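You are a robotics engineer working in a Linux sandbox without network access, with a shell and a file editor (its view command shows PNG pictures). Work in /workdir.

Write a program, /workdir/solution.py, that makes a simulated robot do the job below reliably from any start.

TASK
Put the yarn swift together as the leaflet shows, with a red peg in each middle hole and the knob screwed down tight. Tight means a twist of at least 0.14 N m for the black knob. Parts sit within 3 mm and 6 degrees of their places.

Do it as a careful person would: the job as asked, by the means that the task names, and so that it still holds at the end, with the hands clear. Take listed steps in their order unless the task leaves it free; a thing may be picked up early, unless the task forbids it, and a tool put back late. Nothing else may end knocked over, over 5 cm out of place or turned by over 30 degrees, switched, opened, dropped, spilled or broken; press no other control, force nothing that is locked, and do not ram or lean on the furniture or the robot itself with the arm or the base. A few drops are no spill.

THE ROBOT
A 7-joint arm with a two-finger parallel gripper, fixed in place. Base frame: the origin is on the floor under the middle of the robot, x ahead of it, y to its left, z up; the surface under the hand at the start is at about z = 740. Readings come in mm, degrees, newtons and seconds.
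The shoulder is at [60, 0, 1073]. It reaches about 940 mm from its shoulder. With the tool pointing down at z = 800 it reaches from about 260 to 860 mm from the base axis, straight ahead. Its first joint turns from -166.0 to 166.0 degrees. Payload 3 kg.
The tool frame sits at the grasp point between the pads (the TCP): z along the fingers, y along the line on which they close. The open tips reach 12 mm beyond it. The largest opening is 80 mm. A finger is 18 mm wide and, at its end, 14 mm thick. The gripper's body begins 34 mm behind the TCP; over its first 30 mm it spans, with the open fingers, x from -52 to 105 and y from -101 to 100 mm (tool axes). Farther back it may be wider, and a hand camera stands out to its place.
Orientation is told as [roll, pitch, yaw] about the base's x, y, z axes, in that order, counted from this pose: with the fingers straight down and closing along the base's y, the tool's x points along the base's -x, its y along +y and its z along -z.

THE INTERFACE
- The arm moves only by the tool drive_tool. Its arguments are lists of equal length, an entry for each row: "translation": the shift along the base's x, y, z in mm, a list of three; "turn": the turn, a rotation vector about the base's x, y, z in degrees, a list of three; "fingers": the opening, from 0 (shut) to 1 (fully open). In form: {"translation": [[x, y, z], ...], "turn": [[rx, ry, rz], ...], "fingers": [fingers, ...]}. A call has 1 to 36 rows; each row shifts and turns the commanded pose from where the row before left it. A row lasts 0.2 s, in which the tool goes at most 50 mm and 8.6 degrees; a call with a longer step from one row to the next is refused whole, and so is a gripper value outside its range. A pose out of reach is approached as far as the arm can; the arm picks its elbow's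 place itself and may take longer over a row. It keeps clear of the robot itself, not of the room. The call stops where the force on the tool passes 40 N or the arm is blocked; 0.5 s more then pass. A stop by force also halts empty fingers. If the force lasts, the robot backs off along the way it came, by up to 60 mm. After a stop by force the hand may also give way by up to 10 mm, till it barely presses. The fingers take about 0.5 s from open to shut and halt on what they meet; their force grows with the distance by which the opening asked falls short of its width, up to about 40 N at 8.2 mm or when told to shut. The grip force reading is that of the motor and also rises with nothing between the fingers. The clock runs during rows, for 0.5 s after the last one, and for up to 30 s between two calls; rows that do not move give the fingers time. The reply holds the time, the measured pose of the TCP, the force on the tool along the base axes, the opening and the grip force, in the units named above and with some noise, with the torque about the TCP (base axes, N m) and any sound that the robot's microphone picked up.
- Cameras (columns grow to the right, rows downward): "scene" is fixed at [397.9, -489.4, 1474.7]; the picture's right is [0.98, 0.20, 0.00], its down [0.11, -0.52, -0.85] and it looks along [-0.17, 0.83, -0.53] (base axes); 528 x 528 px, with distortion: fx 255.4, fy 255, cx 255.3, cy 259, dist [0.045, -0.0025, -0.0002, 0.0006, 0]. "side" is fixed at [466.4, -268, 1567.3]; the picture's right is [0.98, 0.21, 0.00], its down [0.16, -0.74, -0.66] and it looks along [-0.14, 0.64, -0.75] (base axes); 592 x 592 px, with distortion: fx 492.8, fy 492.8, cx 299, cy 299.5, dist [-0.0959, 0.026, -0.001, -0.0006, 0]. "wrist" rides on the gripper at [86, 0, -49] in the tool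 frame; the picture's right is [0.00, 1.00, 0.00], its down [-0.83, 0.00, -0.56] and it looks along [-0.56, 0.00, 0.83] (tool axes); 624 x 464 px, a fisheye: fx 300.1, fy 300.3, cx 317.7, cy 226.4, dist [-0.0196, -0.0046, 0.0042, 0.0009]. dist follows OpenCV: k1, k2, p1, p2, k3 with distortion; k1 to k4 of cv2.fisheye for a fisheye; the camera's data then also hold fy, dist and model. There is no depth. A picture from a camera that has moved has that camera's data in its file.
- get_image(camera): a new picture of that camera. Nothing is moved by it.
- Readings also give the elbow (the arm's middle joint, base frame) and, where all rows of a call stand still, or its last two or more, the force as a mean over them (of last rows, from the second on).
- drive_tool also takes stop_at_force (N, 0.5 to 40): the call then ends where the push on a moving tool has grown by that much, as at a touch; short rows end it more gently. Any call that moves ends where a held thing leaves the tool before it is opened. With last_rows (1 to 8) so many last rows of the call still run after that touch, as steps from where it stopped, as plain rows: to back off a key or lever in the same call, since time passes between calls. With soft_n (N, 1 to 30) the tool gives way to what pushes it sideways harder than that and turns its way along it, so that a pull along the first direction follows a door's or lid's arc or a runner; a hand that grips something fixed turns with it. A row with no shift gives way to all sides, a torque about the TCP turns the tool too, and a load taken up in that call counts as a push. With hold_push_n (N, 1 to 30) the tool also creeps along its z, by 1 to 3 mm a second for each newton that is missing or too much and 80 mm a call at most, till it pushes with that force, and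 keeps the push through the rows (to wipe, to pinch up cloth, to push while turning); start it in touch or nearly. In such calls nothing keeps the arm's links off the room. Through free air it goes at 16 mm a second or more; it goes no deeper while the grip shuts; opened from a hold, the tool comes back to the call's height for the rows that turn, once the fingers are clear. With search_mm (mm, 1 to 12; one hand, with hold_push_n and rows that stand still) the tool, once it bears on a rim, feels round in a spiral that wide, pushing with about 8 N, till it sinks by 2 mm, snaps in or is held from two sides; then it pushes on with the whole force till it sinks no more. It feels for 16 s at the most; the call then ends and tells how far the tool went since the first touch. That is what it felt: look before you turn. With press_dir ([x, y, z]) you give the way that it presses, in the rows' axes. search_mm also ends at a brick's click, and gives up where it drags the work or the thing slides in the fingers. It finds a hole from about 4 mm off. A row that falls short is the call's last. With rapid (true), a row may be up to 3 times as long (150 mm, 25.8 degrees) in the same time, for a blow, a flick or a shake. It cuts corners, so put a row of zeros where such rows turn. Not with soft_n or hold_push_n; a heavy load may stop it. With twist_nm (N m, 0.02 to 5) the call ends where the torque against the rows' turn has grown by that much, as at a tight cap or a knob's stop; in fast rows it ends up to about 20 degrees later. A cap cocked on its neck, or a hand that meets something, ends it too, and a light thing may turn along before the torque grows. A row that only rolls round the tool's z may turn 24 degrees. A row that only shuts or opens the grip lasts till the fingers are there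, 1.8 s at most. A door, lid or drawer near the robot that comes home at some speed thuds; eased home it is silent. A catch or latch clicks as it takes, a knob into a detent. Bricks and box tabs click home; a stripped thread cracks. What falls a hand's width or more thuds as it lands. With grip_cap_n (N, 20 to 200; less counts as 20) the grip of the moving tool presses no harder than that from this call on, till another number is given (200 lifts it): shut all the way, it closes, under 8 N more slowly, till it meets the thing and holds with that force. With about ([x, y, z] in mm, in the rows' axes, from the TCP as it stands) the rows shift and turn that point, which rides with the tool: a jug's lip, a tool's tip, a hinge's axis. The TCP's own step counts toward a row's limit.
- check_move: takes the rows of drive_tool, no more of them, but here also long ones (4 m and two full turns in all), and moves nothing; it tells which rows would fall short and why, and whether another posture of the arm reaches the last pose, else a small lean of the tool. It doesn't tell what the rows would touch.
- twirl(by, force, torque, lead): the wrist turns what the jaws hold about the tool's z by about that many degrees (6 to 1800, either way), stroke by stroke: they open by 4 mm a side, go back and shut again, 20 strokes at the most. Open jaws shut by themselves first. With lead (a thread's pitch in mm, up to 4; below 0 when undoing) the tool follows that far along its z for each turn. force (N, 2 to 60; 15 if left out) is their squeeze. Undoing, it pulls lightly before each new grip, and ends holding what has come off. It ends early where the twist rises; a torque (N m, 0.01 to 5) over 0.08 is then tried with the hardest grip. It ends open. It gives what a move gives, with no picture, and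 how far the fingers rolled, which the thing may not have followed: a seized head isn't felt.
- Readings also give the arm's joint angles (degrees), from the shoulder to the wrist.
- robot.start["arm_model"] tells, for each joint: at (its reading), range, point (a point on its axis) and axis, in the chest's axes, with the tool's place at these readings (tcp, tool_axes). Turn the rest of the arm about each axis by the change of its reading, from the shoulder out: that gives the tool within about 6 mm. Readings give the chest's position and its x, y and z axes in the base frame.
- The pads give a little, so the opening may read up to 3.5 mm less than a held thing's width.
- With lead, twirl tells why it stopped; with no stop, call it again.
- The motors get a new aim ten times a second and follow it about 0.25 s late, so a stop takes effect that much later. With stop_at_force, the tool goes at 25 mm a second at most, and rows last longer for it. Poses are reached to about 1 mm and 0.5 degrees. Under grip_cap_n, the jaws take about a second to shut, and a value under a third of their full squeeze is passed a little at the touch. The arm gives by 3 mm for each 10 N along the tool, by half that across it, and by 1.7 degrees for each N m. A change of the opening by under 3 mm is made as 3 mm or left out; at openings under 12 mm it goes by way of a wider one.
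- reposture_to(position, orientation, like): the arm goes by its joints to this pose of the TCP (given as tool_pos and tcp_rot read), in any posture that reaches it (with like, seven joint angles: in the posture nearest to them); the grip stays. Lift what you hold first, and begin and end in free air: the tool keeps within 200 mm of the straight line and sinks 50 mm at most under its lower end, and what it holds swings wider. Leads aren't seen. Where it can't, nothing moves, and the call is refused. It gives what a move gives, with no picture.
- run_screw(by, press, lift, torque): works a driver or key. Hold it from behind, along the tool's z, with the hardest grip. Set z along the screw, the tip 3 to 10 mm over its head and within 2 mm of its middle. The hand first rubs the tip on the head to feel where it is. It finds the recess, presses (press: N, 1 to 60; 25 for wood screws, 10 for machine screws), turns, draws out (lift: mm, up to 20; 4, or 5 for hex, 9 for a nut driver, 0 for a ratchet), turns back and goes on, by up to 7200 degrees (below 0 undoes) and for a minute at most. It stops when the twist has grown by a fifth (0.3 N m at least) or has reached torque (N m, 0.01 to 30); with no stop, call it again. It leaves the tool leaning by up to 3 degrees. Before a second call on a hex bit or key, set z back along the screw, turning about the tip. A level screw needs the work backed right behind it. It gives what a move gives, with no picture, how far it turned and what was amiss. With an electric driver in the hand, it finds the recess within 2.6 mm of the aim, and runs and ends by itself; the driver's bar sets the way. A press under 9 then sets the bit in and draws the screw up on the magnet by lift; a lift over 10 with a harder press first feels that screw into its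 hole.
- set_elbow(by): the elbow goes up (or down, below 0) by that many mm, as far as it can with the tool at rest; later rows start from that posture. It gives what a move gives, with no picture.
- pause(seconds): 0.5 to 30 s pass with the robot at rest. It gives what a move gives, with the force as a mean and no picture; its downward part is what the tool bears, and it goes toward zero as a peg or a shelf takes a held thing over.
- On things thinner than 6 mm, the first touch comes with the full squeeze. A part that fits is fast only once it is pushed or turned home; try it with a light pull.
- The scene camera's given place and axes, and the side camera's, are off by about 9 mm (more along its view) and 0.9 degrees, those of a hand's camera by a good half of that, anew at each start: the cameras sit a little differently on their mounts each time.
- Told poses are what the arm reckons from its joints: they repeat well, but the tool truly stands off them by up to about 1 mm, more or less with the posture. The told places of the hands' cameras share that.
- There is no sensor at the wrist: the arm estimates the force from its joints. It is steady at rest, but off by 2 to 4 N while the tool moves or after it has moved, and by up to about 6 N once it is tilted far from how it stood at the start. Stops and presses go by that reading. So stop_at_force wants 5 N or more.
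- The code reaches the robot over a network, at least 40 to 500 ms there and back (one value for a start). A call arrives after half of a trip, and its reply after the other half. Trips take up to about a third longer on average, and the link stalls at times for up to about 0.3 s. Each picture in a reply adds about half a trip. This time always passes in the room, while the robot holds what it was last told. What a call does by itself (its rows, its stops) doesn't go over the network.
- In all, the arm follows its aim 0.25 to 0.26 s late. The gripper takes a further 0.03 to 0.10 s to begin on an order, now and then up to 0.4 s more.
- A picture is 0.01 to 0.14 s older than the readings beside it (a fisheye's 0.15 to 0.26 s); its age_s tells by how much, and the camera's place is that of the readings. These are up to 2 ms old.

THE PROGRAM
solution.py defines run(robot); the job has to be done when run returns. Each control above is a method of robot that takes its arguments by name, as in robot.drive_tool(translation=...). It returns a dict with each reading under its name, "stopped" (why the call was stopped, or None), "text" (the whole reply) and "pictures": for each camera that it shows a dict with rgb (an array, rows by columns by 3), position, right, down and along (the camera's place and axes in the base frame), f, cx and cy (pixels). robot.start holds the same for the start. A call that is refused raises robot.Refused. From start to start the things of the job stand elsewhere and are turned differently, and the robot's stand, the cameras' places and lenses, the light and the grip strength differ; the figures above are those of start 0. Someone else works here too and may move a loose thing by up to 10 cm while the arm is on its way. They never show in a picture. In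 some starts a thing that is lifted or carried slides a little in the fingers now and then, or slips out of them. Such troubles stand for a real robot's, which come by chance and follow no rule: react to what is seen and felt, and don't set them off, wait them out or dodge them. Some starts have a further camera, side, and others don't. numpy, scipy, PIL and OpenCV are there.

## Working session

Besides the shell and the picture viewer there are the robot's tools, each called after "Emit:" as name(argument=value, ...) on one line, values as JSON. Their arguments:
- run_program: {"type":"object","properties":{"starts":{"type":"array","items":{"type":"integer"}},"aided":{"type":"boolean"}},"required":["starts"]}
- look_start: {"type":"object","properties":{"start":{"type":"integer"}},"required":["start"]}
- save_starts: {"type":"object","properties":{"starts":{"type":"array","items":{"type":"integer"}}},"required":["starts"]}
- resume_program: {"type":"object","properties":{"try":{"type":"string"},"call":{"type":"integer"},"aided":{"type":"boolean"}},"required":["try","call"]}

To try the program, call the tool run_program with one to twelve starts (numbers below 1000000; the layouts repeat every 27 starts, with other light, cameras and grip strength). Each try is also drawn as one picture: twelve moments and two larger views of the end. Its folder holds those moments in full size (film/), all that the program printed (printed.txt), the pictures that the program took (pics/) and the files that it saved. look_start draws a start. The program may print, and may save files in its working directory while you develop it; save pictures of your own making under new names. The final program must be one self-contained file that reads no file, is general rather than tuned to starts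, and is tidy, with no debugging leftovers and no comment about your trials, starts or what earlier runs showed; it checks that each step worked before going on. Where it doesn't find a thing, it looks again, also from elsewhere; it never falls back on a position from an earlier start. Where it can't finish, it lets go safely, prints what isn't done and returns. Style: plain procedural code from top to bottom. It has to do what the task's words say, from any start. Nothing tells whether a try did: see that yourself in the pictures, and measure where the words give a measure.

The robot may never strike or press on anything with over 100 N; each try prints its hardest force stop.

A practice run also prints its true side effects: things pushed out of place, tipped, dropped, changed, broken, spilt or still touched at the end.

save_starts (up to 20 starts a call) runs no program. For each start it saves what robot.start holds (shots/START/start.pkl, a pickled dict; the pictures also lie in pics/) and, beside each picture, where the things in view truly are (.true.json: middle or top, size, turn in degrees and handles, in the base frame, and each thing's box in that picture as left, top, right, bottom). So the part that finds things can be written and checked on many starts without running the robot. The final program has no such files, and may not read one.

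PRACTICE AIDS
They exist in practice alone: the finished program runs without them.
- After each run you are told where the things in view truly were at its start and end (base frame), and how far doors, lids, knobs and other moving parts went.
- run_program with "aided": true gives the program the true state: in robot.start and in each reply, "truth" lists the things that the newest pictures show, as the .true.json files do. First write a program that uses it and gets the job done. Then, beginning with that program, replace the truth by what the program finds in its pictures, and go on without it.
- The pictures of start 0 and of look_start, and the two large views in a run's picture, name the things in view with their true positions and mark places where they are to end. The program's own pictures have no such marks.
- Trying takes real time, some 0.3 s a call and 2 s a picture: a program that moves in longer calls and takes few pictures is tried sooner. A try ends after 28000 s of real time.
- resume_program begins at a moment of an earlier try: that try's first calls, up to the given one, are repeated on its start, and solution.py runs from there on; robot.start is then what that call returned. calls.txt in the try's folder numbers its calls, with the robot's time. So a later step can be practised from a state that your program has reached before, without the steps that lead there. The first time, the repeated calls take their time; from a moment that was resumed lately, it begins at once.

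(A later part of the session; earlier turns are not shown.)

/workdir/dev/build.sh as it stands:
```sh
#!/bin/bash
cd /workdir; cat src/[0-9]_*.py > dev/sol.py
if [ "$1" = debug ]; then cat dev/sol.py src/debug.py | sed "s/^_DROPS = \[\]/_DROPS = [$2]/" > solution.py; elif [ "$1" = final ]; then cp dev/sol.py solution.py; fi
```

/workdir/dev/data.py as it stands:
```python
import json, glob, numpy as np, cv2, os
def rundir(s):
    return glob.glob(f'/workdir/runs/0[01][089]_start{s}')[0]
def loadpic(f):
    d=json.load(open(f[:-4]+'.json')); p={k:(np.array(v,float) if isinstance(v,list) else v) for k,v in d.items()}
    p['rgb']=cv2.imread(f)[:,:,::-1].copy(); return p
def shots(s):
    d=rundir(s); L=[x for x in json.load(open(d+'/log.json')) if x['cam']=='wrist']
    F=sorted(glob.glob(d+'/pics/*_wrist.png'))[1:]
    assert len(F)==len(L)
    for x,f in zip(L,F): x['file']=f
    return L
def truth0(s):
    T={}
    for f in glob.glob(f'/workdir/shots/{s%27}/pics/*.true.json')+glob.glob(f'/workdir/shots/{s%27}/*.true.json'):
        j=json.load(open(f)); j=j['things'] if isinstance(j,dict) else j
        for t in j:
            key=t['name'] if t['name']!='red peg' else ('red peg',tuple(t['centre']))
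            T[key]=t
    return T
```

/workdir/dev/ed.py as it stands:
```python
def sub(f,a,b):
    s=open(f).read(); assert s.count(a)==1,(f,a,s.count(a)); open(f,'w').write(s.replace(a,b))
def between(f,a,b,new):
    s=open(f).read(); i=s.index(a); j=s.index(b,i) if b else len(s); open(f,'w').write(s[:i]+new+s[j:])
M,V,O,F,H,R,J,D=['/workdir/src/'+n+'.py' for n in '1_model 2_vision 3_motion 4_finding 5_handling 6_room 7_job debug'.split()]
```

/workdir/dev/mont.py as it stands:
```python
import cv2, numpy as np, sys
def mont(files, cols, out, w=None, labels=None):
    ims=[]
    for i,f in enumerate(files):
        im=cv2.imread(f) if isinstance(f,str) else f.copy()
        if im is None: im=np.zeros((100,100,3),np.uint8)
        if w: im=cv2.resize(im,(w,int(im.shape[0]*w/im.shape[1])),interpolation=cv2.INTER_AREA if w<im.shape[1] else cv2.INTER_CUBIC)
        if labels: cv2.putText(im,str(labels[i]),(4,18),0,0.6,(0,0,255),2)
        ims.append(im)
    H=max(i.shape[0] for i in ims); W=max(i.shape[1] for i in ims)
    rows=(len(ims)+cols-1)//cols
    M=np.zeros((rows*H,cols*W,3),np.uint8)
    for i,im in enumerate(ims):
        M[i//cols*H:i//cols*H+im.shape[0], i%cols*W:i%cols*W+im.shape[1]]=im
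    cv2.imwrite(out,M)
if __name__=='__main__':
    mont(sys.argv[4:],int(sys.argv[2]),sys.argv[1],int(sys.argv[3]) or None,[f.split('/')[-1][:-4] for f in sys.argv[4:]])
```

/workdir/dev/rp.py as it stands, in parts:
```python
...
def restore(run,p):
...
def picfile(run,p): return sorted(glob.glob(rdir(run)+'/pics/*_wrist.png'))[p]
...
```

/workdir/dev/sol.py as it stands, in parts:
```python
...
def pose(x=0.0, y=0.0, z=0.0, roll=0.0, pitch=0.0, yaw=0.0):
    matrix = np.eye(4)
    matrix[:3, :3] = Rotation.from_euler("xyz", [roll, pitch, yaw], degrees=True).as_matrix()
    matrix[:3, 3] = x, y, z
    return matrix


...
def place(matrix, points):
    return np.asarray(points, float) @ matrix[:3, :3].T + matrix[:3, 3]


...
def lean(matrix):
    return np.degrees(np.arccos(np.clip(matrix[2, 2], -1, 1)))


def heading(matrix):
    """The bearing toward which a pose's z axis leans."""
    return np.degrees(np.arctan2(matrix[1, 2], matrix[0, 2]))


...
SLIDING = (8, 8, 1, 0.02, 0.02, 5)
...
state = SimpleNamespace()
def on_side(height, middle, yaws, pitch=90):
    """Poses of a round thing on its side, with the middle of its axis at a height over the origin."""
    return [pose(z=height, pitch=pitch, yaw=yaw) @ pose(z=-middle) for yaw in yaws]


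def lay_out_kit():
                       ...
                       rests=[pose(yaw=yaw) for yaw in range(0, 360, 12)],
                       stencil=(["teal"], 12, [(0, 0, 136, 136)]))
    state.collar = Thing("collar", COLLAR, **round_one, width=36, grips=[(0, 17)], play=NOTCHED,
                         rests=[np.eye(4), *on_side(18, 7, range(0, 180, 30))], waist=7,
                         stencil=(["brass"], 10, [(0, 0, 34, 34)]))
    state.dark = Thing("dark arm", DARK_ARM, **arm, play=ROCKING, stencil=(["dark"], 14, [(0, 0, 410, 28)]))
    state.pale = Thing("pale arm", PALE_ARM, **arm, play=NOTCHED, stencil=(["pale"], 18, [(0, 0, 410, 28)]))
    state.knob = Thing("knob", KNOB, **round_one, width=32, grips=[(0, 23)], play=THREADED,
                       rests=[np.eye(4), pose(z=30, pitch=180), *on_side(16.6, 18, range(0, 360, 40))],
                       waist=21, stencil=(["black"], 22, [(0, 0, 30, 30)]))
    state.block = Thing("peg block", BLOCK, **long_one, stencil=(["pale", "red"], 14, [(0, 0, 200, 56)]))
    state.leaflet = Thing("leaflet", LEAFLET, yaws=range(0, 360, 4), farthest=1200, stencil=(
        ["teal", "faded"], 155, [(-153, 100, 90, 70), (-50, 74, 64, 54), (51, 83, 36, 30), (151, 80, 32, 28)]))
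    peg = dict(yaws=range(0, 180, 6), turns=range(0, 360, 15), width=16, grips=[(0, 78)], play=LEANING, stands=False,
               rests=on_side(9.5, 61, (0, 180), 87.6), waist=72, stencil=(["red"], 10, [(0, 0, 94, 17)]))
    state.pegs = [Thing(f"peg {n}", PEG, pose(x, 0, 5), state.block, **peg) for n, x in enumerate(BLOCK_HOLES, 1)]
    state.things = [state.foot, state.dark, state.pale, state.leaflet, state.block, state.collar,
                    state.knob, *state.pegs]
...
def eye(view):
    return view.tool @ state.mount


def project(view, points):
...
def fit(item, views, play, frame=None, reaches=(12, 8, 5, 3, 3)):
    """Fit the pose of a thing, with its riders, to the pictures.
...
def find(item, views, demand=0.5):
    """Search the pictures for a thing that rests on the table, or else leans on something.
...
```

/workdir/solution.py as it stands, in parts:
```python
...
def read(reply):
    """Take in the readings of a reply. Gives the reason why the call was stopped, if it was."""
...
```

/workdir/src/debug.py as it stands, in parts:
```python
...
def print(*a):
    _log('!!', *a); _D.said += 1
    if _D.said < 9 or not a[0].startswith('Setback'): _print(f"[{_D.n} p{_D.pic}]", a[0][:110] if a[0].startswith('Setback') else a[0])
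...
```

Emit:
run_program(starts=[113,114,116,117,118,119])

```text
start 113: the program ran to its end; ended at 732 s after 410 calls; force stops 0; side effects: none; picture: runs/043_start113/film.png
truly, at the start (base frame, mm): swift foot middle [514.0, 620.0, 781.0], turned 22.0 degrees; brass collar middle [358.0, 455.0, 747.0], turned 55.0 degrees; dark lower arm middle [251.0, 472.0, 750.0], turned -46.0 degrees; pale upper arm middle [703.0, 177.0, 750.0], turned 134.0 degrees; red peg middle [793.0, 284.0, 799.0], turned -61.0 degrees; red peg middle [817.0, 240.0, 799.0], turned -61.0 degrees; red peg middle [841.0, 197.0, 799.0], turned -61.0 degrees; red peg middle [865.0, 153.0, 799.0], turned -61.0 degrees; black knob middle [469.0, 343.0, 755.0], turned 130.0 degrees
truly, at the end (base frame, mm): swift foot middle [415.0, 543.0, 781.0], turned 27.0 degrees; brass collar middle [415.0, 543.0, 781.0], turned 89.0 degrees; dark lower arm middle [415.0, 543.0, 798.0], turned -174.0 degrees; pale upper arm middle [415.0, 543.0, 798.0], turned 96.0 degrees; red peg middle [398.0, 687.0, 847.0], turned -129.0 degrees; red peg middle [270.0, 527.0, 847.0], turned -39.0 degrees; red peg middle [431.0, 399.0, 847.0], turned 177.0 degrees; red peg middle [559.0, 559.0, 847.0], turned 21.0 degrees; black knob middle [415.0, 543.0, 825.0], turned 153.0 degrees
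[166 p41] Setback: the knob has slipped out of the fingers
[317 p77] Setback: the peg 2 has slipped out of the fingers
[410 p101] The yarn swift is put together.
calls 410 pics 101 clock 732 cpu 46

start 114: the program ran to its end; ended at 1157 s after 513 calls; force stops 0; side effects: none; picture: runs/043_start114/film.png
truly, at the start (base frame, mm): swift foot middle [576.0, 374.0, 781.0], turned 66.0 degrees; brass collar middle [476.0, 528.0, 747.0], turned -139.0 degrees; dark lower arm middle [387.0, 697.0, 750.0], turned 41.0 degrees; pale upper arm middle [593.0, 84.0, 750.0], turned -47.0 degrees; red peg middle [684.0, 212.0, 799.0], turned -55.0 degrees; red peg middle [713.0, 171.0, 799.0], turned -55.0 degrees; red peg middle [742.0, 130.0, 799.0], turned -55.0 degrees; red peg middle [770.0, 89.0, 799.0], turned -55.0 degrees; black knob middle [326.0, 358.0, 755.0], turned 15.0 degrees
truly, at the end (base frame, mm): swift foot middle [317.0, 579.0, 781.0], turned 74.0 degrees; brass collar middle [317.0, 579.0, 781.0], turned -133.0 degrees; dark lower arm middle [317.0, 579.0, 798.0], turned -147.0 degrees; pale upper arm middle [317.0, 579.0, 798.0], turned -56.0 degrees; red peg middle [235.0, 698.0, 847.0], turned 79.0 degrees; red peg middle [195.0, 500.0, 847.0], turned -12.0 degrees; red peg middle [590.0, 486.0, 749.0], turned 23.0 degrees; red peg middle [438.0, 658.0, 847.0], turned 33.0 degrees; black knob middle [317.0, 579.0, 825.0], turned -1.0 degrees
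[65 p18] Setback: the knob is no longer where it was
[152 p40] Setback: the knob has slipped out of the fingers
[322 p81] Setback: the peg 2 has slipped out of the fingers
[380 p96] Setback: there is no way to take the peg 2
[392 p100] Setback: there is no way to take the peg 2
[404 p104] Setback: there is no way to take the peg 2
[416 p108] Setback: there is no way to take the peg 2
[428 p112] Setback: there is no way to take the peg 2
[513 p140] Not done: 1 middle holes have no peg
calls 513 pics 140 clock 1157 cpu 336

start 116: the program ran to its end; ended at 1336 s after 683 calls; force stops 0; side effects: none; picture: runs/043_start116/film.png
truly, at the start (base frame, mm): swift foot middle [470.0, 498.0, 781.0], turned -157.0 degrees; brass collar middle [393.0, 606.0, 747.0], turned 28.0 degrees; dark lower arm middle [350.0, 694.0, 750.0], turned -135.0 degrees; pale upper arm middle [542.0, 137.0, 750.0], turned -60.0 degrees; red peg middle [677.0, 186.0, 799.0], turned -14.0 degrees; red peg middle [726.0, 174.0, 799.0], turned -14.0 degrees; red peg middle [774.0, 161.0, 799.0], turned -14.0 degrees; red peg middle [823.0, 149.0, 799.0], turned -14.0 degrees; black knob middle [296.0, 403.0, 755.0], turned 40.0 degrees
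truly, at the end (base frame, mm): swift foot middle [276.0, 509.0, 781.0], turned -149.0 degrees; brass collar middle [275.0, 509.0, 781.0], turned -55.0 degrees; dark lower arm middle [275.0, 509.0, 798.0], turned 179.0 degrees; pale upper arm middle [275.0, 509.0, 798.0], turned -91.0 degrees; red peg middle [273.0, 365.0, 847.0], turned 11.0 degrees; red peg middle [278.0, 654.0, 847.0], turned 44.0 degrees; red peg middle [130.0, 513.0, 847.0], turned -46.0 degrees; red peg middle [420.0, 506.0, 847.0], turned 26.0 degrees; black knob middle [276.0, 509.0, 825.0], turned -136.0 degrees
[75 p20] Setback: the dark arm has slipped out of the fingers
[160 p43] Setback: the knob is no longer where it was
[187 p50] Setback: the knob has slipped out of the fingers
[214 p59] Setback: not in sight: knob
[237 p66] Setback: the knob is no longer where it was
[315 p86] Setback: the knob is no longer where it was
[516 p135] Setback: the peg 4 has slipped out of the fingers
[683 p177] The yarn swift is put together.
calls 683 pics 177 clock 1336 cpu 283

start 117: the program ran to its end; ended at 1173 s after 696 calls; force stops 0; side effects: none; picture: runs/043_start117/film.png
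truly, at the start (base frame, mm): swift foot middle [649.0, 348.0, 781.0], turned -165.0 degrees; brass collar middle [342.0, 510.0, 747.0], turned 62.0 degrees; dark lower arm middle [327.0, 407.0, 750.0], turned 131.0 degrees; pale upper arm middle [602.0, 38.0, 750.0], turned -41.0 degrees; red peg middle [775.0, 129.0, 799.0], turned -22.0 degrees; red peg middle [821.0, 110.0, 799.0], turned -22.0 degrees; red peg middle [868.0, 91.0, 799.0], turned -22.0 degrees; red peg middle [914.0, 73.0, 799.0], turned -22.0 degrees; black knob middle [410.0, 538.0, 755.0], turned 139.0 degrees
truly, at the end (base frame, mm): swift foot middle [635.0, 62.0, 781.0], turned -169.0 degrees; brass collar middle [635.0, 62.0, 781.0], turned 60.0 degrees; dark lower arm middle [634.0, 63.0, 798.0], turned -13.0 degrees; pale upper arm middle [634.0, 62.0, 798.0], turned 77.0 degrees; red peg middle [776.0, 29.0, 847.0], turned 175.0 degrees; red peg middle [493.0, 96.0, 847.0], turned -58.0 degrees; red peg middle [667.0, 204.0, 847.0], turned -22.0 degrees; red peg middle [602.0, -79.0, 847.0], turned -22.0 degrees; black knob middle [635.0, 62.0, 824.0], turned 66.0 degrees
[161 p41] Setback: the knob has slipped out of the fingers
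[366 p91] Setback: the peg 4 has slipped out of the fingers
[517 p132] Setback: the peg 4 does not go into its seat
[696 p173] The yarn swift is put together.
calls 696 pics 173 clock 1172 cpu 92

start 118: the program ran to its end; ended at 681 s after 393 calls; force stops 0; side effects: none; picture: runs/043_start118/film.png
truly, at the start (base frame, mm): swift foot middle [652.0, 365.0, 781.0], turned -98.0 degrees; brass collar middle [400.0, 488.0, 747.0], turned 90.0 degrees; dark lower arm middle [479.0, 409.0, 750.0], turned -134.0 degrees; pale upper arm middle [708.0, 35.0, 750.0], turned 133.0 degrees; red peg middle [759.0, 239.0, 799.0], turned -38.0 degrees; red peg middle [798.0, 208.0, 799.0], turned -38.0 degrees; red peg middle [838.0, 178.0, 799.0], turned -38.0 degrees; red peg middle [877.0, 147.0, 799.0], turned -38.0 degrees; black knob middle [435.0, 257.0, 755.0], turned -53.0 degrees
truly, at the end (base frame, mm): swift foot middle [598.0, 372.0, 781.0], turned -99.0 degrees; brass collar middle [598.0, 373.0, 781.0], turned 16.0 degrees; dark lower arm middle [598.0, 373.0, 798.0], turned -12.0 degrees; pale upper arm middle [598.0, 373.0, 798.0], turned 79.0 degrees; red peg middle [759.0, 239.0, 799.0], turned -38.0 degrees; red peg middle [798.0, 208.0, 799.0], turned -38.0 degrees; red peg middle [838.0, 178.0, 799.0], turned -38.0 degrees; red peg middle [877.0, 147.0, 799.0], turned -38.0 degrees; black knob middle [443.0, 272.0, 756.0], turned -40.0 degrees
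[42 p11] Setback: the collar is no longer where it was
[64 p17] Setback: the collar has slipped out of the fingers
[189 p49] Setback: the knob has slipped out of the fingers
[204 p54] Setback: the knob is no longer where it was
[219 p59] Setback: the knob is no longer where it was
[234 p64] Setback: the knob is no longer where it was
[249 p69] Setback: the knob is no longer where it was
[268 p75] Setback: the knob is not between the fingers
[393 p114] Not done: the knob is not on; the knob is not tight; 4 middle holes have no peg
calls 393 pics 114 clock 681 cpu 148

start 119: the program ran to its end; ended at 732 s after 361 calls; force stops 0; side effects: none; picture: runs/043_start119/film.png
truly, at the start (base frame, mm): swift foot middle [578.0, 573.0, 781.0], turned -76.0 degrees; brass collar middle [177.0, 760.0, 747.0], turned 17.0 degrees; dark lower arm middle [272.0, 545.0, 750.0], turned 134.0 degrees; pale upper arm middle [663.0, 138.0, 750.0], turned 156.0 degrees; red peg middle [713.0, 364.0, 799.0], turned -12.0 degrees; red peg middle [762.0, 354.0, 799.0], turned -12.0 degrees; red peg middle [811.0, 343.0, 799.0], turned -12.0 degrees; red peg middle [860.0, 333.0, 799.0], turned -12.0 degrees; black knob middle [357.0, 615.0, 755.0], turned -168.0 degrees
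truly, at the end (base frame, mm): swift foot middle [518.0, 469.0, 781.0], turned -75.0 degrees; brass collar middle [519.0, 469.0, 781.0], turned -12.0 degrees; dark lower arm middle [519.0, 469.0, 798.0], turned 0.0 degrees; pale upper arm middle [519.0, 469.0, 798.0], turned -92.0 degrees; red peg middle [713.0, 364.0, 799.0], turned -12.0 degrees; red peg middle [762.0, 354.0, 799.0], turned -12.0 degrees; red peg middle [811.0, 343.0, 799.0], turned -12.0 degrees; red peg middle [860.0, 333.0, 799.0], turned -12.0 degrees; black knob middle [100.0, 861.0, 757.0], turned 128.0 degrees
[137 p36] Setback: the pale arm has slipped out of the fingers
[198 p52] Setback: the knob has slipped out of the fingers
[210 p56] Setback: there is no way to take the knob
[222 p60] Setback: there is no way to take the knob
[234 p64] Setback: there is no way to take the knob
[246 p68] Setback: there is no way to take the knob
[258 p72] Setback: there is no way to take the knob
[270 p76] Setback: there is no way to take the knob
[361 p105] Not done: the knob is not on; the knob is not tight; 4 middle holes have no peg
calls 361 pics 105 clock 732 cpu 263
```

```bash
cd /workdir
dev/lg 043_start118 186 270 140 | grep "knob\|!!" | grep -v "stencil\|plan_grip\|== insert\|== pick" | head -36; echo ----; dev/lg 043_start114 322 382 150 | grep "peg 2\|!!\|==\|cross yaw" | grep -v "stencil" | head -24
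```

```text
[186 p49 279s] fit knob 1 held q 0.88 [ -0.01 -0.28 -23.18 -0.11 -0.21 0.02] 
[186 p49 279s] == DROP knob 3 7
[189 p49 284s] !! Setback: the knob has slipped out of the fingers
[201 p53 299s] == check_seat knob 
[201 p53 299s] == find knob 
[201 p53 299s] fit knob 4 q 0.51 [444.28 275.27 736.91 0. 0. -1.24] 
[201 p53 299s] fit knob 4 q 0.61 [ 434.02 258.33 757.9 -107.38 90. -48.05] 
[201 p53 299s] fit knob 4 q 0.73 [ 436.48 257.69 757.58 178.28 90. -114.92] 
[201 p53 299s] fit knob 4 q 0.63 [460.04 270.98 757.79 -0.19 90. 171.9 ] 
[201 p53 299s] fit knob 4 q 0.63 [ 431.5 285.61 755.39 -174.79 90. 141.83] 
[201 p53 299s] fit knob 4 q 0.53 [586.98 407.49 756.25 166.54 90. 158.06] 
[201 p53 299s] == shift knob [454.66 217.19 756.42 180. 90. -30. ]
[204 p54 309s] fit knob 1 q 0.34 [ 436.28 260.96 757.11 -175.08 90. -111.76] 
[204 p54 309s] !! Setback: the knob is no longer where it was
[216 p58 324s] == find knob 
[216 p58 324s] fit knob 4 q 0.50 [442.62 272.24 737.47 -0. 0. 4.96] 
[216 p58 324s] fit knob 4 q 0.75 [434.72 259.46 757.59 -0.64 90. 57.82] 
[216 p58 324s] fit knob 4 q 0.52 [ 614.18 404.44 769.65 -180. -0. -179.44] 
[216 p58 324s] fit knob 4 q 0.58 [587.98 404.05 755.91 179.23 90. 176.04] 
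[216 p58 324s] fit knob 4 q 0.50 [621.33 408.64 756.24 88.51 90. -74.92] 
[216 p58 324s] fit knob 4 q 0.53 [ 934.65 -319.97 756.88 -24.06 90. -26.25] 
[216 p58 324s] fit knob 4 q 0.50 [ 937.62 -324.75 756.79 -22.37 90. 15.99] 
[216 p58 324s] == shift knob [452.9 218.96 756.41 -0. 90. 150. ]
[219 p59 334s] fit knob 1 q 0.35 [ 437.39 260.41 755.23 169.76 90. -124.33] 
[219 p59 334s] !! Setback: the knob is no longer where it was
[231 p63 350s] == find knob 
[231 p63 350s] fit knob 4 q 0.53 [443.01 272.86 737.59 0. 0. 1.36] 
[231 p63 350s] fit knob 4 q 0.51 [444.32 274.38 773.75 180. 0. 179.8 ] 
[231 p63 350s] fit knob 4 q 0.66 [434.84 259.74 757.48 35.58 90. 94.44] 
[231 p63 350s] fit knob 4 q 0.66 [436.92 258.76 757.04 -2.55 90. 63.29] 
[231 p63 350s] fit knob 4 q 0.67 [ 460.25 272.27 755.97 13.87 90. -173.46] 
[231 p63 350s] fit knob 4 q 0.53 [459.92 277.71 756.83 154.68 90. -11.94] 
[231 p63 350s] fit knob 4 q 0.56 [437.94 290.99 755.18 30.07 90. -41.29] 
[231 p63 350s] fit knob 4 q 0.64 [433.55 287.25 756. -47.85 90. -98.25] 
[231 p63 350s] == shift knob [438.03 204.24 756.41 0. 90. 150. ]
[234 p64 358s] fit knob 1 q 0.48 [ 436.57 262.43 754.68 -173.22 90. -111.01] 
----
[322 p81 629s] !! Setback: the peg 2 has slipped out of the fingers
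[322 p81 629s] == regroup
[334 p85 643s] == check_seat peg 2 
[334 p85 643s] == find peg 2 
[334 p85 643s] fit peg 2 4 q 0.94 [618.44 440.51 745.64 -0. 87.6 122.25] 
[334 p85 643s] fit peg 2 4 q 0.52 [638.44 410.4 744.44 -0. 87.6 122.99] 
[334 p85 643s] fit peg 2 4 q 0.57 [570.43 517.69 745.6 0. 87.6 -58.43] 
[334 p85 643s] == insert peg 1 
[334 p85 643s] == pick peg 1 
[358 p91 683s] == leave_seated
[366 p93 691s] == check_seat peg 1 
[366 p93 691s] == shove [0. 0.] 27.025442026659704 pale arm
[380 p96 713s] cross yaw 35 0.0 4.0s
[380 p96 713s] == insert peg 2 
[380 p96 713s] cross yaw 125 0.0 0.0s
[380 p96 713s] plan_grip peg 2 22.0 [ -7.56 72.32 -47.6 ] 0 0.1s
[380 p96 713s] plan_grip peg 2 22.0 [ -7.56 72.32 -47.6 ] 0 0.1s
[380 p96 713s] plan_grip peg 2 20.5 [ -7.56 72.32 -47.6 ] 0 0.1s
[380 p96 713s] plan_grip peg 2 20.8 [ -7.56 72.32 -47.6 ] 0 0.1s
[380 p96 713s] plan_grip peg 2 22.2 [ -7.56 72.32 -47.6 ] 0 0.1s
[380 p96 713s] plan_grip peg 2 20.6 [ -7.56 72.32 -47.6 ] 0 0.1s
[380 p96 713s] plan_grip peg 2 21.4 [ -7.56 72.32 -47.6 ] 0 0.1s
[380 p96 713s] plan_grip peg 2 29.3 [ -7.56 72.32 -47.6 ] 0 0.1s
[380 p96 713s] plan_grip peg 2 24.6 [ -7.56 72.32 -47.6 ] 0 0.1s
```

```bash
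cd /workdir; dev/py - <<'E'
from rp import *
def crop(run,p,pt,s=70,k=3):
    v=restore(run,p); u=project(v,[pt])[0].astype(int); im=cv2.imread(picfile(run,p))
    im=cv2.copyMakeBorder(im,s,s,s,s,0); return cv2.resize(im[u[1]:u[1]+2*s,u[0]:u[0]+2*s],(400,400),interpolation=cv2.INTER_CUBIC)
a=[crop('043_start118',p,(443,272,756),s) for p,s in ((53,30),(54,90),(64,90))]
full=lambda r,p: cv2.resize(cv2.imread(picfile(r,p)),(600,446),interpolation=cv2.INTER_AREA)
cv2.imwrite('/workdir/view/p.png',np.vstack([np.hstack(a),np.hstack([full('043_start114',99),full('043_start119',56)])]))
E
```

```text
(no output)
```

View /workdir/view/p.png

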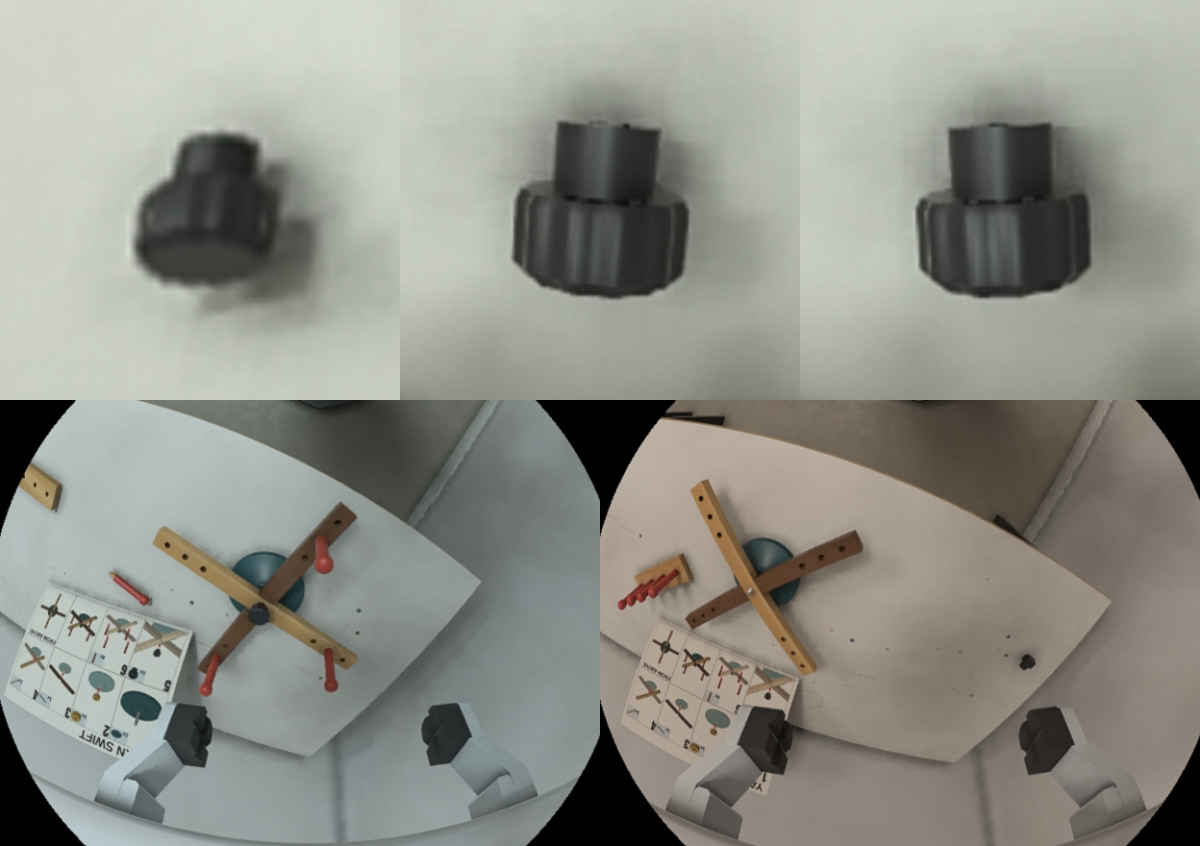

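```bash
cd /workdir; dev/py - <<'E'
from ed import *
sub(M,'''                       rests=[np.eye(4), pose(z=30, pitch=180), *on_side(16.6, 18, range(0, 360, 40))],
''','''                       rests=[np.eye(4), pose(z=30, pitch=180), *on_side(16.6, 18, range(0, 360, 40)),
                              *on_side(16.8, 18, range(0, 360, 40), 65)],
''')
E
dev/build.sh; dev/py - <<'E'
from rp import *
import time
for run,qs in (('043_start118',(50,51,52,53)),('043_start118',(55,56,57,58)),('043_start118',(60,61,62,63)),('043_start116',(51,52,53,54)),('043_start116',(62,63,64,65)),('043_start119',(53,54,55,56))):
    views=[restore(run,q) for q in qs]; nxt=restore(run,qs[-1]+1); state.held=None
    k=state.knob; k.known=False; k.base=None; t=time.process_time(); find(k,views,0.8)
    at=k.pose; print(run,qs,k.known,place(at,(0,0,15)).round(),round(lean(at)),round(heading(at)),'t',round(time.process_time()-t),'next view',round(fit(k,[nxt],SLIDING),2))
E
dev/lg 043_start116 187 316 130 | grep "!!\|== shift\|== shove\|fit knob 1 " | head -20
```

```text
043_start118 (50, 51, 52, 53) True [443. 272. 756.] 65 61 t 3 next view 0.66
043_start118 (55, 56, 57, 58) True [443. 272. 758.] 90 58 t 4 next view 0.35
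043_start118 (60, 61, 62, 63) True [443. 272. 756.] 65 61 t 3 next view 0.68
043_start116 (51, 52, 53, 54) False [470. 496. 837.] 9 -108 t 16 next view 0.25
043_start116 (62, 63, 64, 65) True [352. 387. 755.] 180 -22 t 4 next view 0.0
043_start119 (53, 54, 55, 56) True [101. 861. 756.] 90 -144 t 5 next view 0.79
[187 p50 258s] !! Setback: the knob has slipped out of the fingers
[214 p59 365s] !! Setback: not in sight: knob
[232 p65 426s] == shift knob [648.47 -11.88 756.35 0. 90. -90. ]
[237 p66 454s] fit knob 1 q 0.00 [ 873.47 -242.88 756.69 -37.06 90. -42.03] 
[237 p66 454s] !! Setback: the knob is no longer where it was
[250 p70 473s] == shift knob [322.05 357.02 769.75 180. 0. -90. ]
[254 p71 492s] fit knob 1 q 0.81 [ 351.98 387. 770.38 180. 0. -177.3 ] 
[258 p72 498s] fit knob 1 q 0.72 [ 352.33 387.52 770.6 -180. 0. -176.3 ] 
[263 p73 502s] fit knob 1 held q 0.88 [ -1.78 0.42 11.67 179.81 18.44 -179.93] 
[268 p74 514s] fit knob 1 held q 0.88 [ -1.87 0.39 11.69 179.82 18.5 -179.94] 
[275 p75 521s] fit knob 1 q 0.83 [322.81 357.81 770.22 179.9 -0.61 -89.28] 
[297 p82 588s] == shove [-135. -90.] 0.0 pale arm
[312 p85 636s] == shift knob [525. 223.11 756.35 180. 90. -60. ]
[315 p86 646s] fit knob 1 q 0.00 [454.5 556.3 756.04 174.79 90. 157.88] 
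[315 p86 646s] !! Setback: the knob is no longer where it was
```

```bash
cd /workdir; cp -r src src_v5; dev/build.sh final; cp solution.py dev/good_v5.py; python3 - <<'E'
import ast,re
s=open('solution.py').read(); t=ast.parse(s)
loads={n.id for n in ast.walk(t) if isinstance(n,ast.Name) and isinstance(n.ctx,ast.Load)}
top=[n.name for n in t.body if isinstance(n,(ast.FunctionDef,ast.ClassDef))]+[x.id for n in t.body if isinstance(n,ast.Assign) for tg in n.targets for x in ast.walk(tg) if isinstance(x,ast.Name)]+[a.asname or a.name for n in t.body if isinstance(n,(ast.Import,ast.ImportFrom)) for a in n.names]
print('unused top',[n for n in top if n not in loads])
for f in ast.walk(t):
    if isinstance(f,ast.FunctionDef):
        st={n.id for n in ast.walk(f) if isinstance(n,ast.Name) and isinstance(n.ctx,ast.Store)}|{a.arg for a in f.args.args}
        ld={n.id for n in ast.walk(f) if isinstance(n,ast.Name) and isinstance(n.ctx,ast.Load)}
        if st-ld-{'_'}: print(f.name,st-ld-{'_'})
print(len(s.split('\n')),'lines; longest',max(map(len,s.split('\n'))))
print([l.strip() for l in s.split('\n') if re.search(r'open\(|pickle|truth|debug|DEBUG|TODO|trial|\bstart \d|\brun \d',l)])
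E
grep -n "^ *#" solution.py | grep -v -- "-----"; grep -n "print(" solution.py
```

```text
unused top ['run']
1465 lines; longest 118
[]
170:# Colours as log(red / green), log(green / blue) and a quarter of the log brightness,
171:# all taken against the table top.
177:# How far a pose may be off in x, y, z and about these axes.
427:            # The edges of one thing err together, so their joint weight is capped.
433:    # An edge agrees if it lies within about a pixel and half a millimetre of the model.
538:        # The parts of a kit lie near one another.
715:        # Tilting the hand lets the elbow sink toward the table.
870:# Where to aim, try after try: toward the camera and across, from where the pictures put the mouth.
978:        # Its slant in the fingers is known better from the table than the camera can tell it.
1069:        # The cross tips away under a push, so a peg has to go all the way back.
1185:        # The fingers should close along the way, so that one of them pushes.
1288:                # An upset thing is set down past its tipping point and drops onto its next side.
1306:# The twists (N m) asked for, round after round. The lower one is for fingers that slip on the knob.
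1406:    # Notched together, the two arms move as one.
1425:            print(f"Setback: {trouble}")
1442:        print(f"Setback: {trouble}")
1447:    print("Not done: " + ("; ".join(left) or "the last check failed"))
1459:            print("The yarn swift is put together.")
1462:            print(f"Setback: {trouble}")
```

Emit:
run_program(starts=[120,121,122,123,124,125,126,127,128,129,130,131])

```text
start 120: the program ran to its end; ended at 689 s after 366 calls; force stops 0; side effects: none; picture: runs/044_start120/film.png
truly, at the start (base frame, mm): swift foot middle [498.0, 523.0, 781.0], turned 115.0 degrees; brass collar middle [249.0, 411.0, 747.0], turned -16.0 degrees; dark lower arm middle [255.0, 488.0, 750.0], turned -44.0 degrees; pale upper arm middle [653.0, 172.0, 750.0], turned 108.0 degrees; red peg middle [691.0, 412.0, 799.0], turned -58.0 degrees; red peg middle [718.0, 370.0, 799.0], turned -58.0 degrees; red peg middle [745.0, 328.0, 799.0], turned -58.0 degrees; red peg middle [771.0, 285.0, 799.0], turned -58.0 degrees; black knob middle [315.0, 522.0, 755.0], turned -147.0 degrees
truly, at the end (base frame, mm): swift foot middle [482.0, 465.0, 781.0], turned 117.0 degrees; brass collar middle [483.0, 465.0, 781.0], turned 18.0 degrees; dark lower arm middle [483.0, 465.0, 798.0], turned -159.0 degrees; pale upper arm middle [483.0, 465.0, 798.0], turned -70.0 degrees; red peg middle [432.0, 601.0, 847.0], turned -115.0 degrees; red peg middle [347.0, 414.0, 847.0], turned -25.0 degrees; red peg middle [618.0, 516.0, 847.0], turned -24.0 degrees; red peg middle [532.0, 330.0, 847.0], turned -84.0 degrees; black knob middle [482.0, 465.0, 825.0], turned -81.0 degrees
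The yarn swift is put together.

start 121: the program ran to its end; ended at 693 s after 337 calls; force stops 1, the hardest at 40 N; side effects: none; picture: runs/044_start121/film.png
truly, at the start (base frame, mm): swift foot middle [622.0, -102.0, 781.0], turned -30.0 degrees; brass collar middle [578.0, 34.0, 747.0], turned 79.0 degrees; dark lower arm middle [446.0, 14.0, 750.0], turned -88.0 degrees; pale upper arm middle [475.0, -546.0, 750.0], turned -113.0 degrees; red peg middle [620.0, -428.0, 799.0], turned -83.0 degrees; red peg middle [627.0, -478.0, 799.0], turned -83.0 degrees; red peg middle [633.0, -527.0, 799.0], turned -83.0 degrees; red peg middle [639.0, -577.0, 799.0], turned -83.0 degrees; black knob middle [381.0, 82.0, 755.0], turned 161.0 degrees; peg block middle [630.0, -502.0, 749.0], turned -83.0 degrees
truly, at the end (base frame, mm): swift foot middle [585.0, -138.0, 781.0], turned -32.0 degrees; brass collar middle [586.0, -138.0, 781.0], turned 54.0 degrees; dark lower arm middle [585.0, -138.0, 798.0], turned 45.0 degrees; pale upper arm middle [585.0, -138.0, 798.0], turned -45.0 degrees; red peg middle [482.0, -35.0, 847.0], turned -90.0 degrees; red peg middle [687.0, -35.0, 847.0], turned 0.0 degrees; red peg middle [483.0, -241.0, 847.0], turned -180.0 degrees; red peg middle [688.0, -240.0, 847.0], turned 1.0 degrees; black knob middle [585.0, -138.0, 825.0], turned -134.0 degrees
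Setback: the swift could not be moved: stopped in row 20: the force on the tool passed its limit at 40 N (the readings are from after the stop); the commanded pose is now the measured one
The yarn swift is put together.

start 122: the program ran to its end; ended at 676 s after 327 calls; force stops 0; side effects: none; picture: runs/044_start122/film.png
truly, at the start (base frame, mm): swift foot middle [397.0, 487.0, 781.0], turned -137.0 degrees; brass collar middle [497.0, 423.0, 747.0], turned 144.0 degrees; dark lower arm middle [162.0, 445.0, 750.0], turned -39.0 degrees; pale upper arm middle [569.0, 128.0, 750.0], turned -45.0 degrees; red peg middle [626.0, 262.0, 799.0], turned -16.0 degrees; red peg middle [674.0, 248.0, 799.0], turned -16.0 degrees; red peg middle [722.0, 235.0, 799.0], turned -16.0 degrees; red peg middle [770.0, 221.0, 799.0], turned -16.0 degrees; black knob middle [373.0, 661.0, 755.0], turned -115.0 degrees; leaflet middle [727.0, 528.0, 873.0], turned -43.0 degrees
truly, at the end (base frame, mm): swift foot middle [397.0, 487.0, 781.0], turned -137.0 degrees; brass collar middle [397.0, 487.0, 781.0], turned 96.0 degrees; dark lower arm middle [397.0, 488.0, 798.0], turned -121.0 degrees; pale upper arm middle [397.0, 487.0, 798.0], turned 149.0 degrees; red peg middle [272.0, 561.0, 847.0], turned -76.0 degrees; red peg middle [471.0, 613.0, 847.0], turned 14.0 degrees; red peg middle [323.0, 363.0, 847.0], turned 14.0 degrees; red peg middle [521.0, 413.0, 847.0], turned -2.0 degrees; black knob middle [397.0, 487.0, 825.0], turned 4.0 degrees
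The yarn swift is put together.

start 123: the program ran to its end; ended at 625 s after 326 calls; force stops 0; side effects: none; picture: runs/044_start123/film.png
truly, at the start (base frame, mm): swift foot middle [422.0, 412.0, 781.0], turned 133.0 degrees; brass collar middle [198.0, 522.0, 747.0], turned 6.0 degrees; dark lower arm middle [233.0, 721.0, 750.0], turned -151.0 degrees; pale upper arm middle [512.0, 153.0, 750.0], turned 136.0 degrees; red peg middle [692.0, 389.0, 799.0], turned -73.0 degrees; red peg middle [707.0, 342.0, 799.0], turned -73.0 degrees; red peg middle [722.0, 294.0, 799.0], turned -73.0 degrees; red peg middle [737.0, 246.0, 799.0], turned -73.0 degrees; black knob middle [509.0, 629.0, 755.0], turned -50.0 degrees; peg block middle [715.0, 318.0, 749.0], turned -73.0 degrees
truly, at the end (base frame, mm): swift foot middle [421.0, 412.0, 781.0], turned 133.0 degrees; brass collar middle [421.0, 412.0, 781.0], turned -22.0 degrees; dark lower arm middle [421.0, 412.0, 798.0], turned 15.0 degrees; pale upper arm middle [421.0, 412.0, 798.0], turned 105.0 degrees; red peg middle [281.0, 374.0, 847.0], turned -30.0 degrees; red peg middle [382.0, 552.0, 847.0], turned -120.0 degrees; red peg middle [459.0, 272.0, 847.0], turned -119.0 degrees; red peg middle [562.0, 450.0, 847.0], turned -14.0 degrees; black knob middle [421.0, 412.0, 825.0], turned -17.0 degrees
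Setback: the knob is no longer where it was
The yarn swift is put together.

start 124: the program ran to its end; ended at 687 s after 360 calls; force stops 0; side effects: none; picture: runs/044_start124/film.png
truly, at the start (base frame, mm): swift foot middle [657.0, 332.0, 781.0], turned -15.0 degrees; brass collar middle [343.0, 417.0, 747.0], turned -140.0 degrees; dark lower arm middle [296.0, 582.0, 750.0], turned 135.0 degrees; pale upper arm middle [561.0, 123.0, 750.0], turned 134.0 degrees; red peg middle [694.0, 139.0, 799.0], turned -33.0 degrees; red peg middle [736.0, 112.0, 799.0], turned -33.0 degrees; red peg middle [778.0, 85.0, 799.0], turned -33.0 degrees; red peg middle [820.0, 58.0, 799.0], turned -33.0 degrees; black knob middle [495.0, 642.0, 755.0], turned -174.0 degrees; peg block middle [757.0, 98.0, 749.0], turned -33.0 degrees
truly, at the end (base frame, mm): swift foot middle [581.0, 314.0, 781.0], turned -11.0 degrees; brass collar middle [581.0, 314.0, 781.0], turned -152.0 degrees; dark lower arm middle [581.0, 314.0, 798.0], turned -5.0 degrees; pale upper arm middle [581.0, 314.0, 798.0], turned 85.0 degrees; red peg middle [594.0, 459.0, 847.0], turned -140.0 degrees; red peg middle [437.0, 328.0, 847.0], turned -50.0 degrees; red peg middle [726.0, 301.0, 847.0], turned -50.0 degrees; red peg middle [568.0, 169.0, 847.0], turned -68.0 degrees; black knob middle [581.0, 314.0, 824.0], turned 122.0 degrees
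The yarn swift is put together.

start 125: the program ran to its end; ended at 668 s after 318 calls; force stops 0; side effects: none; picture: runs/044_start125/film.png
truly, at the start (base frame, mm): swift foot middle [504.0, 328.0, 781.0], turned 149.0 degrees; brass collar middle [355.0, 427.0, 747.0], turned 169.0 degrees; dark lower arm middle [264.0, 325.0, 750.0], turned -48.0 degrees; pale upper arm middle [639.0, 190.0, 750.0], turned -136.0 degrees; red peg middle [648.0, 69.0, 799.0], turned -26.0 degrees; red peg middle [693.0, 47.0, 799.0], turned -26.0 degrees; red peg middle [738.0, 25.0, 799.0], turned -26.0 degrees; red peg middle [783.0, 3.0, 799.0], turned -26.0 degrees; black knob middle [464.0, 580.0, 755.0], turned 82.0 degrees
truly, at the end (base frame, mm): swift foot middle [505.0, 328.0, 781.0], turned 149.0 degrees; brass collar middle [505.0, 328.0, 781.0], turned 140.0 degrees; dark lower arm middle [505.0, 328.0, 798.0], turned -140.0 degrees; pale upper arm middle [505.0, 328.0, 798.0], turned -49.0 degrees; red peg middle [411.0, 438.0, 847.0], turned -95.0 degrees; red peg middle [616.0, 422.0, 847.0], turned -5.0 degrees; red peg middle [394.0, 234.0, 847.0], turned -5.0 degrees; red peg middle [600.0, 217.0, 847.0], turned -20.0 degrees; black knob middle [505.0, 328.0, 825.0], turned 132.0 degrees
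The yarn swift is put together.

start 126: the program ran to its end; ended at 639 s after 338 calls; force stops 0; side effects: none; picture: runs/044_start126/film.png
truly, at the start (base frame, mm): swift foot middle [629.0, 570.0, 781.0], turned 4.0 degrees; brass collar middle [307.0, 770.0, 747.0], turned -29.0 degrees; dark lower arm middle [260.0, 584.0, 750.0], turned -39.0 degrees; pale upper arm middle [580.0, 251.0, 750.0], turned -50.0 degrees; red peg middle [640.0, 323.0, 799.0], turned -35.0 degrees; red peg middle [681.0, 294.0, 799.0], turned -35.0 degrees; red peg middle [722.0, 266.0, 799.0], turned -35.0 degrees; red peg middle [763.0, 237.0, 799.0], turned -35.0 degrees; black knob middle [372.0, 722.0, 755.0], turned 82.0 degrees
truly, at the end (base frame, mm): swift foot middle [556.0, 452.0, 781.0], turned -3.0 degrees; brass collar middle [557.0, 452.0, 781.0], turned -76.0 degrees; dark lower arm middle [556.0, 452.0, 798.0], turned -8.0 degrees; pale upper arm middle [556.0, 452.0, 798.0], turned -98.0 degrees; red peg middle [412.0, 472.0, 847.0], turned -53.0 degrees; red peg middle [576.0, 595.0, 847.0], turned -143.0 degrees; red peg middle [535.0, 309.0, 847.0], turned -143.0 degrees; red peg middle [699.0, 431.0, 847.0], turned -9.0 degrees; black knob middle [556.0, 452.0, 824.0], turned 66.0 degrees
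The yarn swift is put together.

start 127: the program ran to its end; ended at 596 s after 296 calls; force stops 0; side effects: none; picture: runs/044_start127/film.png
truly, at the start (base frame, mm): swift foot middle [486.0, 464.0, 781.0], turned 59.0 degrees; brass collar middle [127.0, 731.0, 747.0], turned -16.0 degrees; dark lower arm middle [315.0, 393.0, 750.0], turned 126.0 degrees; pale upper arm middle [577.0, 54.0, 750.0], turned -57.0 degrees; red peg middle [713.0, 217.0, 799.0], turned -66.0 degrees; red peg middle [733.0, 171.0, 799.0], turned -66.0 degrees; red peg middle [753.0, 125.0, 799.0], turned -66.0 degrees; red peg middle [773.0, 79.0, 799.0], turned -66.0 degrees; black knob middle [189.0, 624.0, 755.0], turned -124.0 degrees
truly, at the end (base frame, mm): swift foot middle [485.0, 464.0, 781.0], turned 59.0 degrees; brass collar middle [485.0, 464.0, 781.0], turned -12.0 degrees; dark lower arm middle [485.0, 464.0, 798.0], turned 0.0 degrees; pale upper arm middle [485.0, 464.0, 798.0], turned -91.0 degrees; red peg middle [486.0, 609.0, 847.0], turned 44.0 degrees; red peg middle [340.0, 464.0, 847.0], turned -45.0 degrees; red peg middle [630.0, 464.0, 847.0], turned -45.0 degrees; red peg middle [483.0, 319.0, 847.0], turned -104.0 degrees; black knob middle [485.0, 464.0, 824.0], turned -147.0 degrees
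The yarn swift is put together.

start 128: the program ran to its end; ended at 644 s after 323 calls; force stops 0; side effects: none; picture: runs/044_start128/film.png
truly, at the start (base frame, mm): swift foot middle [537.0, 513.0, 781.0], turned -8.0 degrees; brass collar middle [359.0, 578.0, 747.0], turned -109.0 degrees; dark lower arm middle [384.0, 822.0, 750.0], turned 42.0 degrees; pale upper arm middle [736.0, 340.0, 750.0], turned -125.0 degrees; red peg middle [758.0, 210.0, 799.0], turned -39.0 degrees; red peg middle [797.0, 178.0, 799.0], turned -39.0 degrees; red peg middle [835.0, 146.0, 799.0], turned -39.0 degrees; red peg middle [874.0, 114.0, 799.0], turned -39.0 degrees; black knob middle [257.0, 559.0, 755.0], turned 106.0 degrees; peg block middle [816.0, 162.0, 749.0], turned -39.0 degrees
truly, at the end (base frame, mm): swift foot middle [507.0, 470.0, 781.0], turned -6.0 degrees; brass collar middle [507.0, 470.0, 781.0], turned -128.0 degrees; dark lower arm middle [507.0, 470.0, 798.0], turned 5.0 degrees; pale upper arm middle [507.0, 470.0, 798.0], turned -86.0 degrees; red peg middle [496.0, 615.0, 847.0], turned -131.0 degrees; red peg middle [362.0, 458.0, 847.0], turned -40.0 degrees; red peg middle [651.0, 482.0, 847.0], turned -41.0 degrees; red peg middle [517.0, 325.0, 847.0], turned -41.0 degrees; black knob middle [507.0, 470.0, 825.0], turned 93.0 degrees
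The yarn swift is put together.

start 129: the program ran to its end; ended at 654 s after 384 calls; force stops 0; side effects: none; picture: runs/044_start129/film.png
truly, at the start (base frame, mm): swift foot middle [606.0, 513.0, 781.0], turned -164.0 degrees; brass collar middle [439.0, 553.0, 747.0], turned -8.0 degrees; dark lower arm middle [333.0, 505.0, 750.0], turned -38.0 degrees; pale upper arm middle [651.0, 204.0, 750.0], turned -34.0 degrees; red peg middle [690.0, 348.0, 799.0], turned -45.0 degrees; red peg middle [725.0, 312.0, 799.0], turned -45.0 degrees; red peg middle [760.0, 277.0, 799.0], turned -45.0 degrees; red peg middle [795.0, 242.0, 799.0], turned -45.0 degrees; black knob middle [338.0, 831.0, 755.0], turned -73.0 degrees
truly, at the end (base frame, mm): swift foot middle [534.0, 454.0, 781.0], turned -160.0 degrees; brass collar middle [534.0, 455.0, 781.0], turned -23.0 degrees; dark lower arm middle [534.0, 455.0, 798.0], turned 0.0 degrees; pale upper arm middle [534.0, 455.0, 798.0], turned -90.0 degrees; red peg middle [389.0, 454.0, 847.0], turned -45.0 degrees; red peg middle [534.0, 600.0, 847.0], turned -135.0 degrees; red peg middle [534.0, 310.0, 847.0], turned -134.0 degrees; red peg middle [678.0, 455.0, 847.0], turned 0.0 degrees; black knob middle [534.0, 454.0, 825.0], turned -113.0 degrees
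The yarn swift is put together.

start 130: the program ran to its end; ended at 612 s after 332 calls; force stops 0; side effects: none; picture: runs/044_start130/film.png
truly, at the start (base frame, mm): swift foot middle [631.0, 522.0, 781.0], turned -97.0 degrees; brass collar middle [549.0, 386.0, 747.0], turned 75.0 degrees; dark lower arm middle [196.0, 592.0, 750.0], turned 142.0 degrees; pale upper arm middle [716.0, 157.0, 750.0], turned 130.0 degrees; red peg middle [755.0, 319.0, 799.0], turned -39.0 degrees; red peg middle [795.0, 288.0, 799.0], turned -39.0 degrees; red peg middle [834.0, 256.0, 799.0], turned -39.0 degrees; red peg middle [873.0, 225.0, 799.0], turned -39.0 degrees; black knob middle [251.0, 671.0, 755.0], turned 21.0 degrees
truly, at the end (base frame, mm): swift foot middle [482.0, 487.0, 781.0], turned -101.0 degrees; brass collar middle [482.0, 487.0, 781.0], turned 61.0 degrees; dark lower arm middle [482.0, 487.0, 798.0], turned -180.0 degrees; pale upper arm middle [482.0, 488.0, 798.0], turned -90.0 degrees; red peg middle [337.0, 487.0, 847.0], turned -45.0 degrees; red peg middle [482.0, 633.0, 847.0], turned -135.0 degrees; red peg middle [483.0, 343.0, 847.0], turned -45.0 degrees; red peg middle [628.0, 488.0, 847.0], turned 29.0 degrees; black knob middle [482.0, 487.0, 825.0], turned -6.0 degrees
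Setback: the knob is no longer where it was
The yarn swift is put together.

start 131: the program ran to its end; ended at 578 s after 322 calls; force stops 0; side effects: none; picture: runs/044_start131/film.png
truly, at the start (base frame, mm): swift foot middle [319.0, 496.0, 781.0], turned 46.0 degrees; brass collar middle [387.0, 615.0, 747.0], turned -74.0 degrees; dark lower arm middle [423.0, 418.0, 750.0], turned -131.0 degrees; pale upper arm middle [513.0, 125.0, 750.0], turned 151.0 degrees; red peg middle [651.0, 255.0, 799.0], turned -31.0 degrees; red peg middle [694.0, 229.0, 799.0], turned -31.0 degrees; red peg middle [737.0, 203.0, 799.0], turned -31.0 degrees; red peg middle [780.0, 177.0, 799.0], turned -31.0 degrees; black knob middle [350.0, 699.0, 755.0], turned -142.0 degrees; peg block middle [715.0, 216.0, 749.0], turned -31.0 degrees
truly, at the end (base frame, mm): swift foot middle [318.0, 496.0, 781.0], turned 46.0 degrees; brass collar middle [318.0, 496.0, 781.0], turned -74.0 degrees; dark lower arm middle [318.0, 496.0, 798.0], turned -145.0 degrees; pale upper arm middle [318.0, 496.0, 798.0], turned -55.0 degrees; red peg middle [234.0, 615.0, 847.0], turned -100.0 degrees; red peg middle [199.0, 413.0, 847.0], turned -10.0 degrees; red peg middle [437.0, 580.0, 847.0], turned -11.0 degrees; red peg middle [402.0, 377.0, 847.0], turned -41.0 degrees; black knob middle [318.0, 496.0, 825.0], turned -138.0 degrees
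The yarn swift is put together.
```

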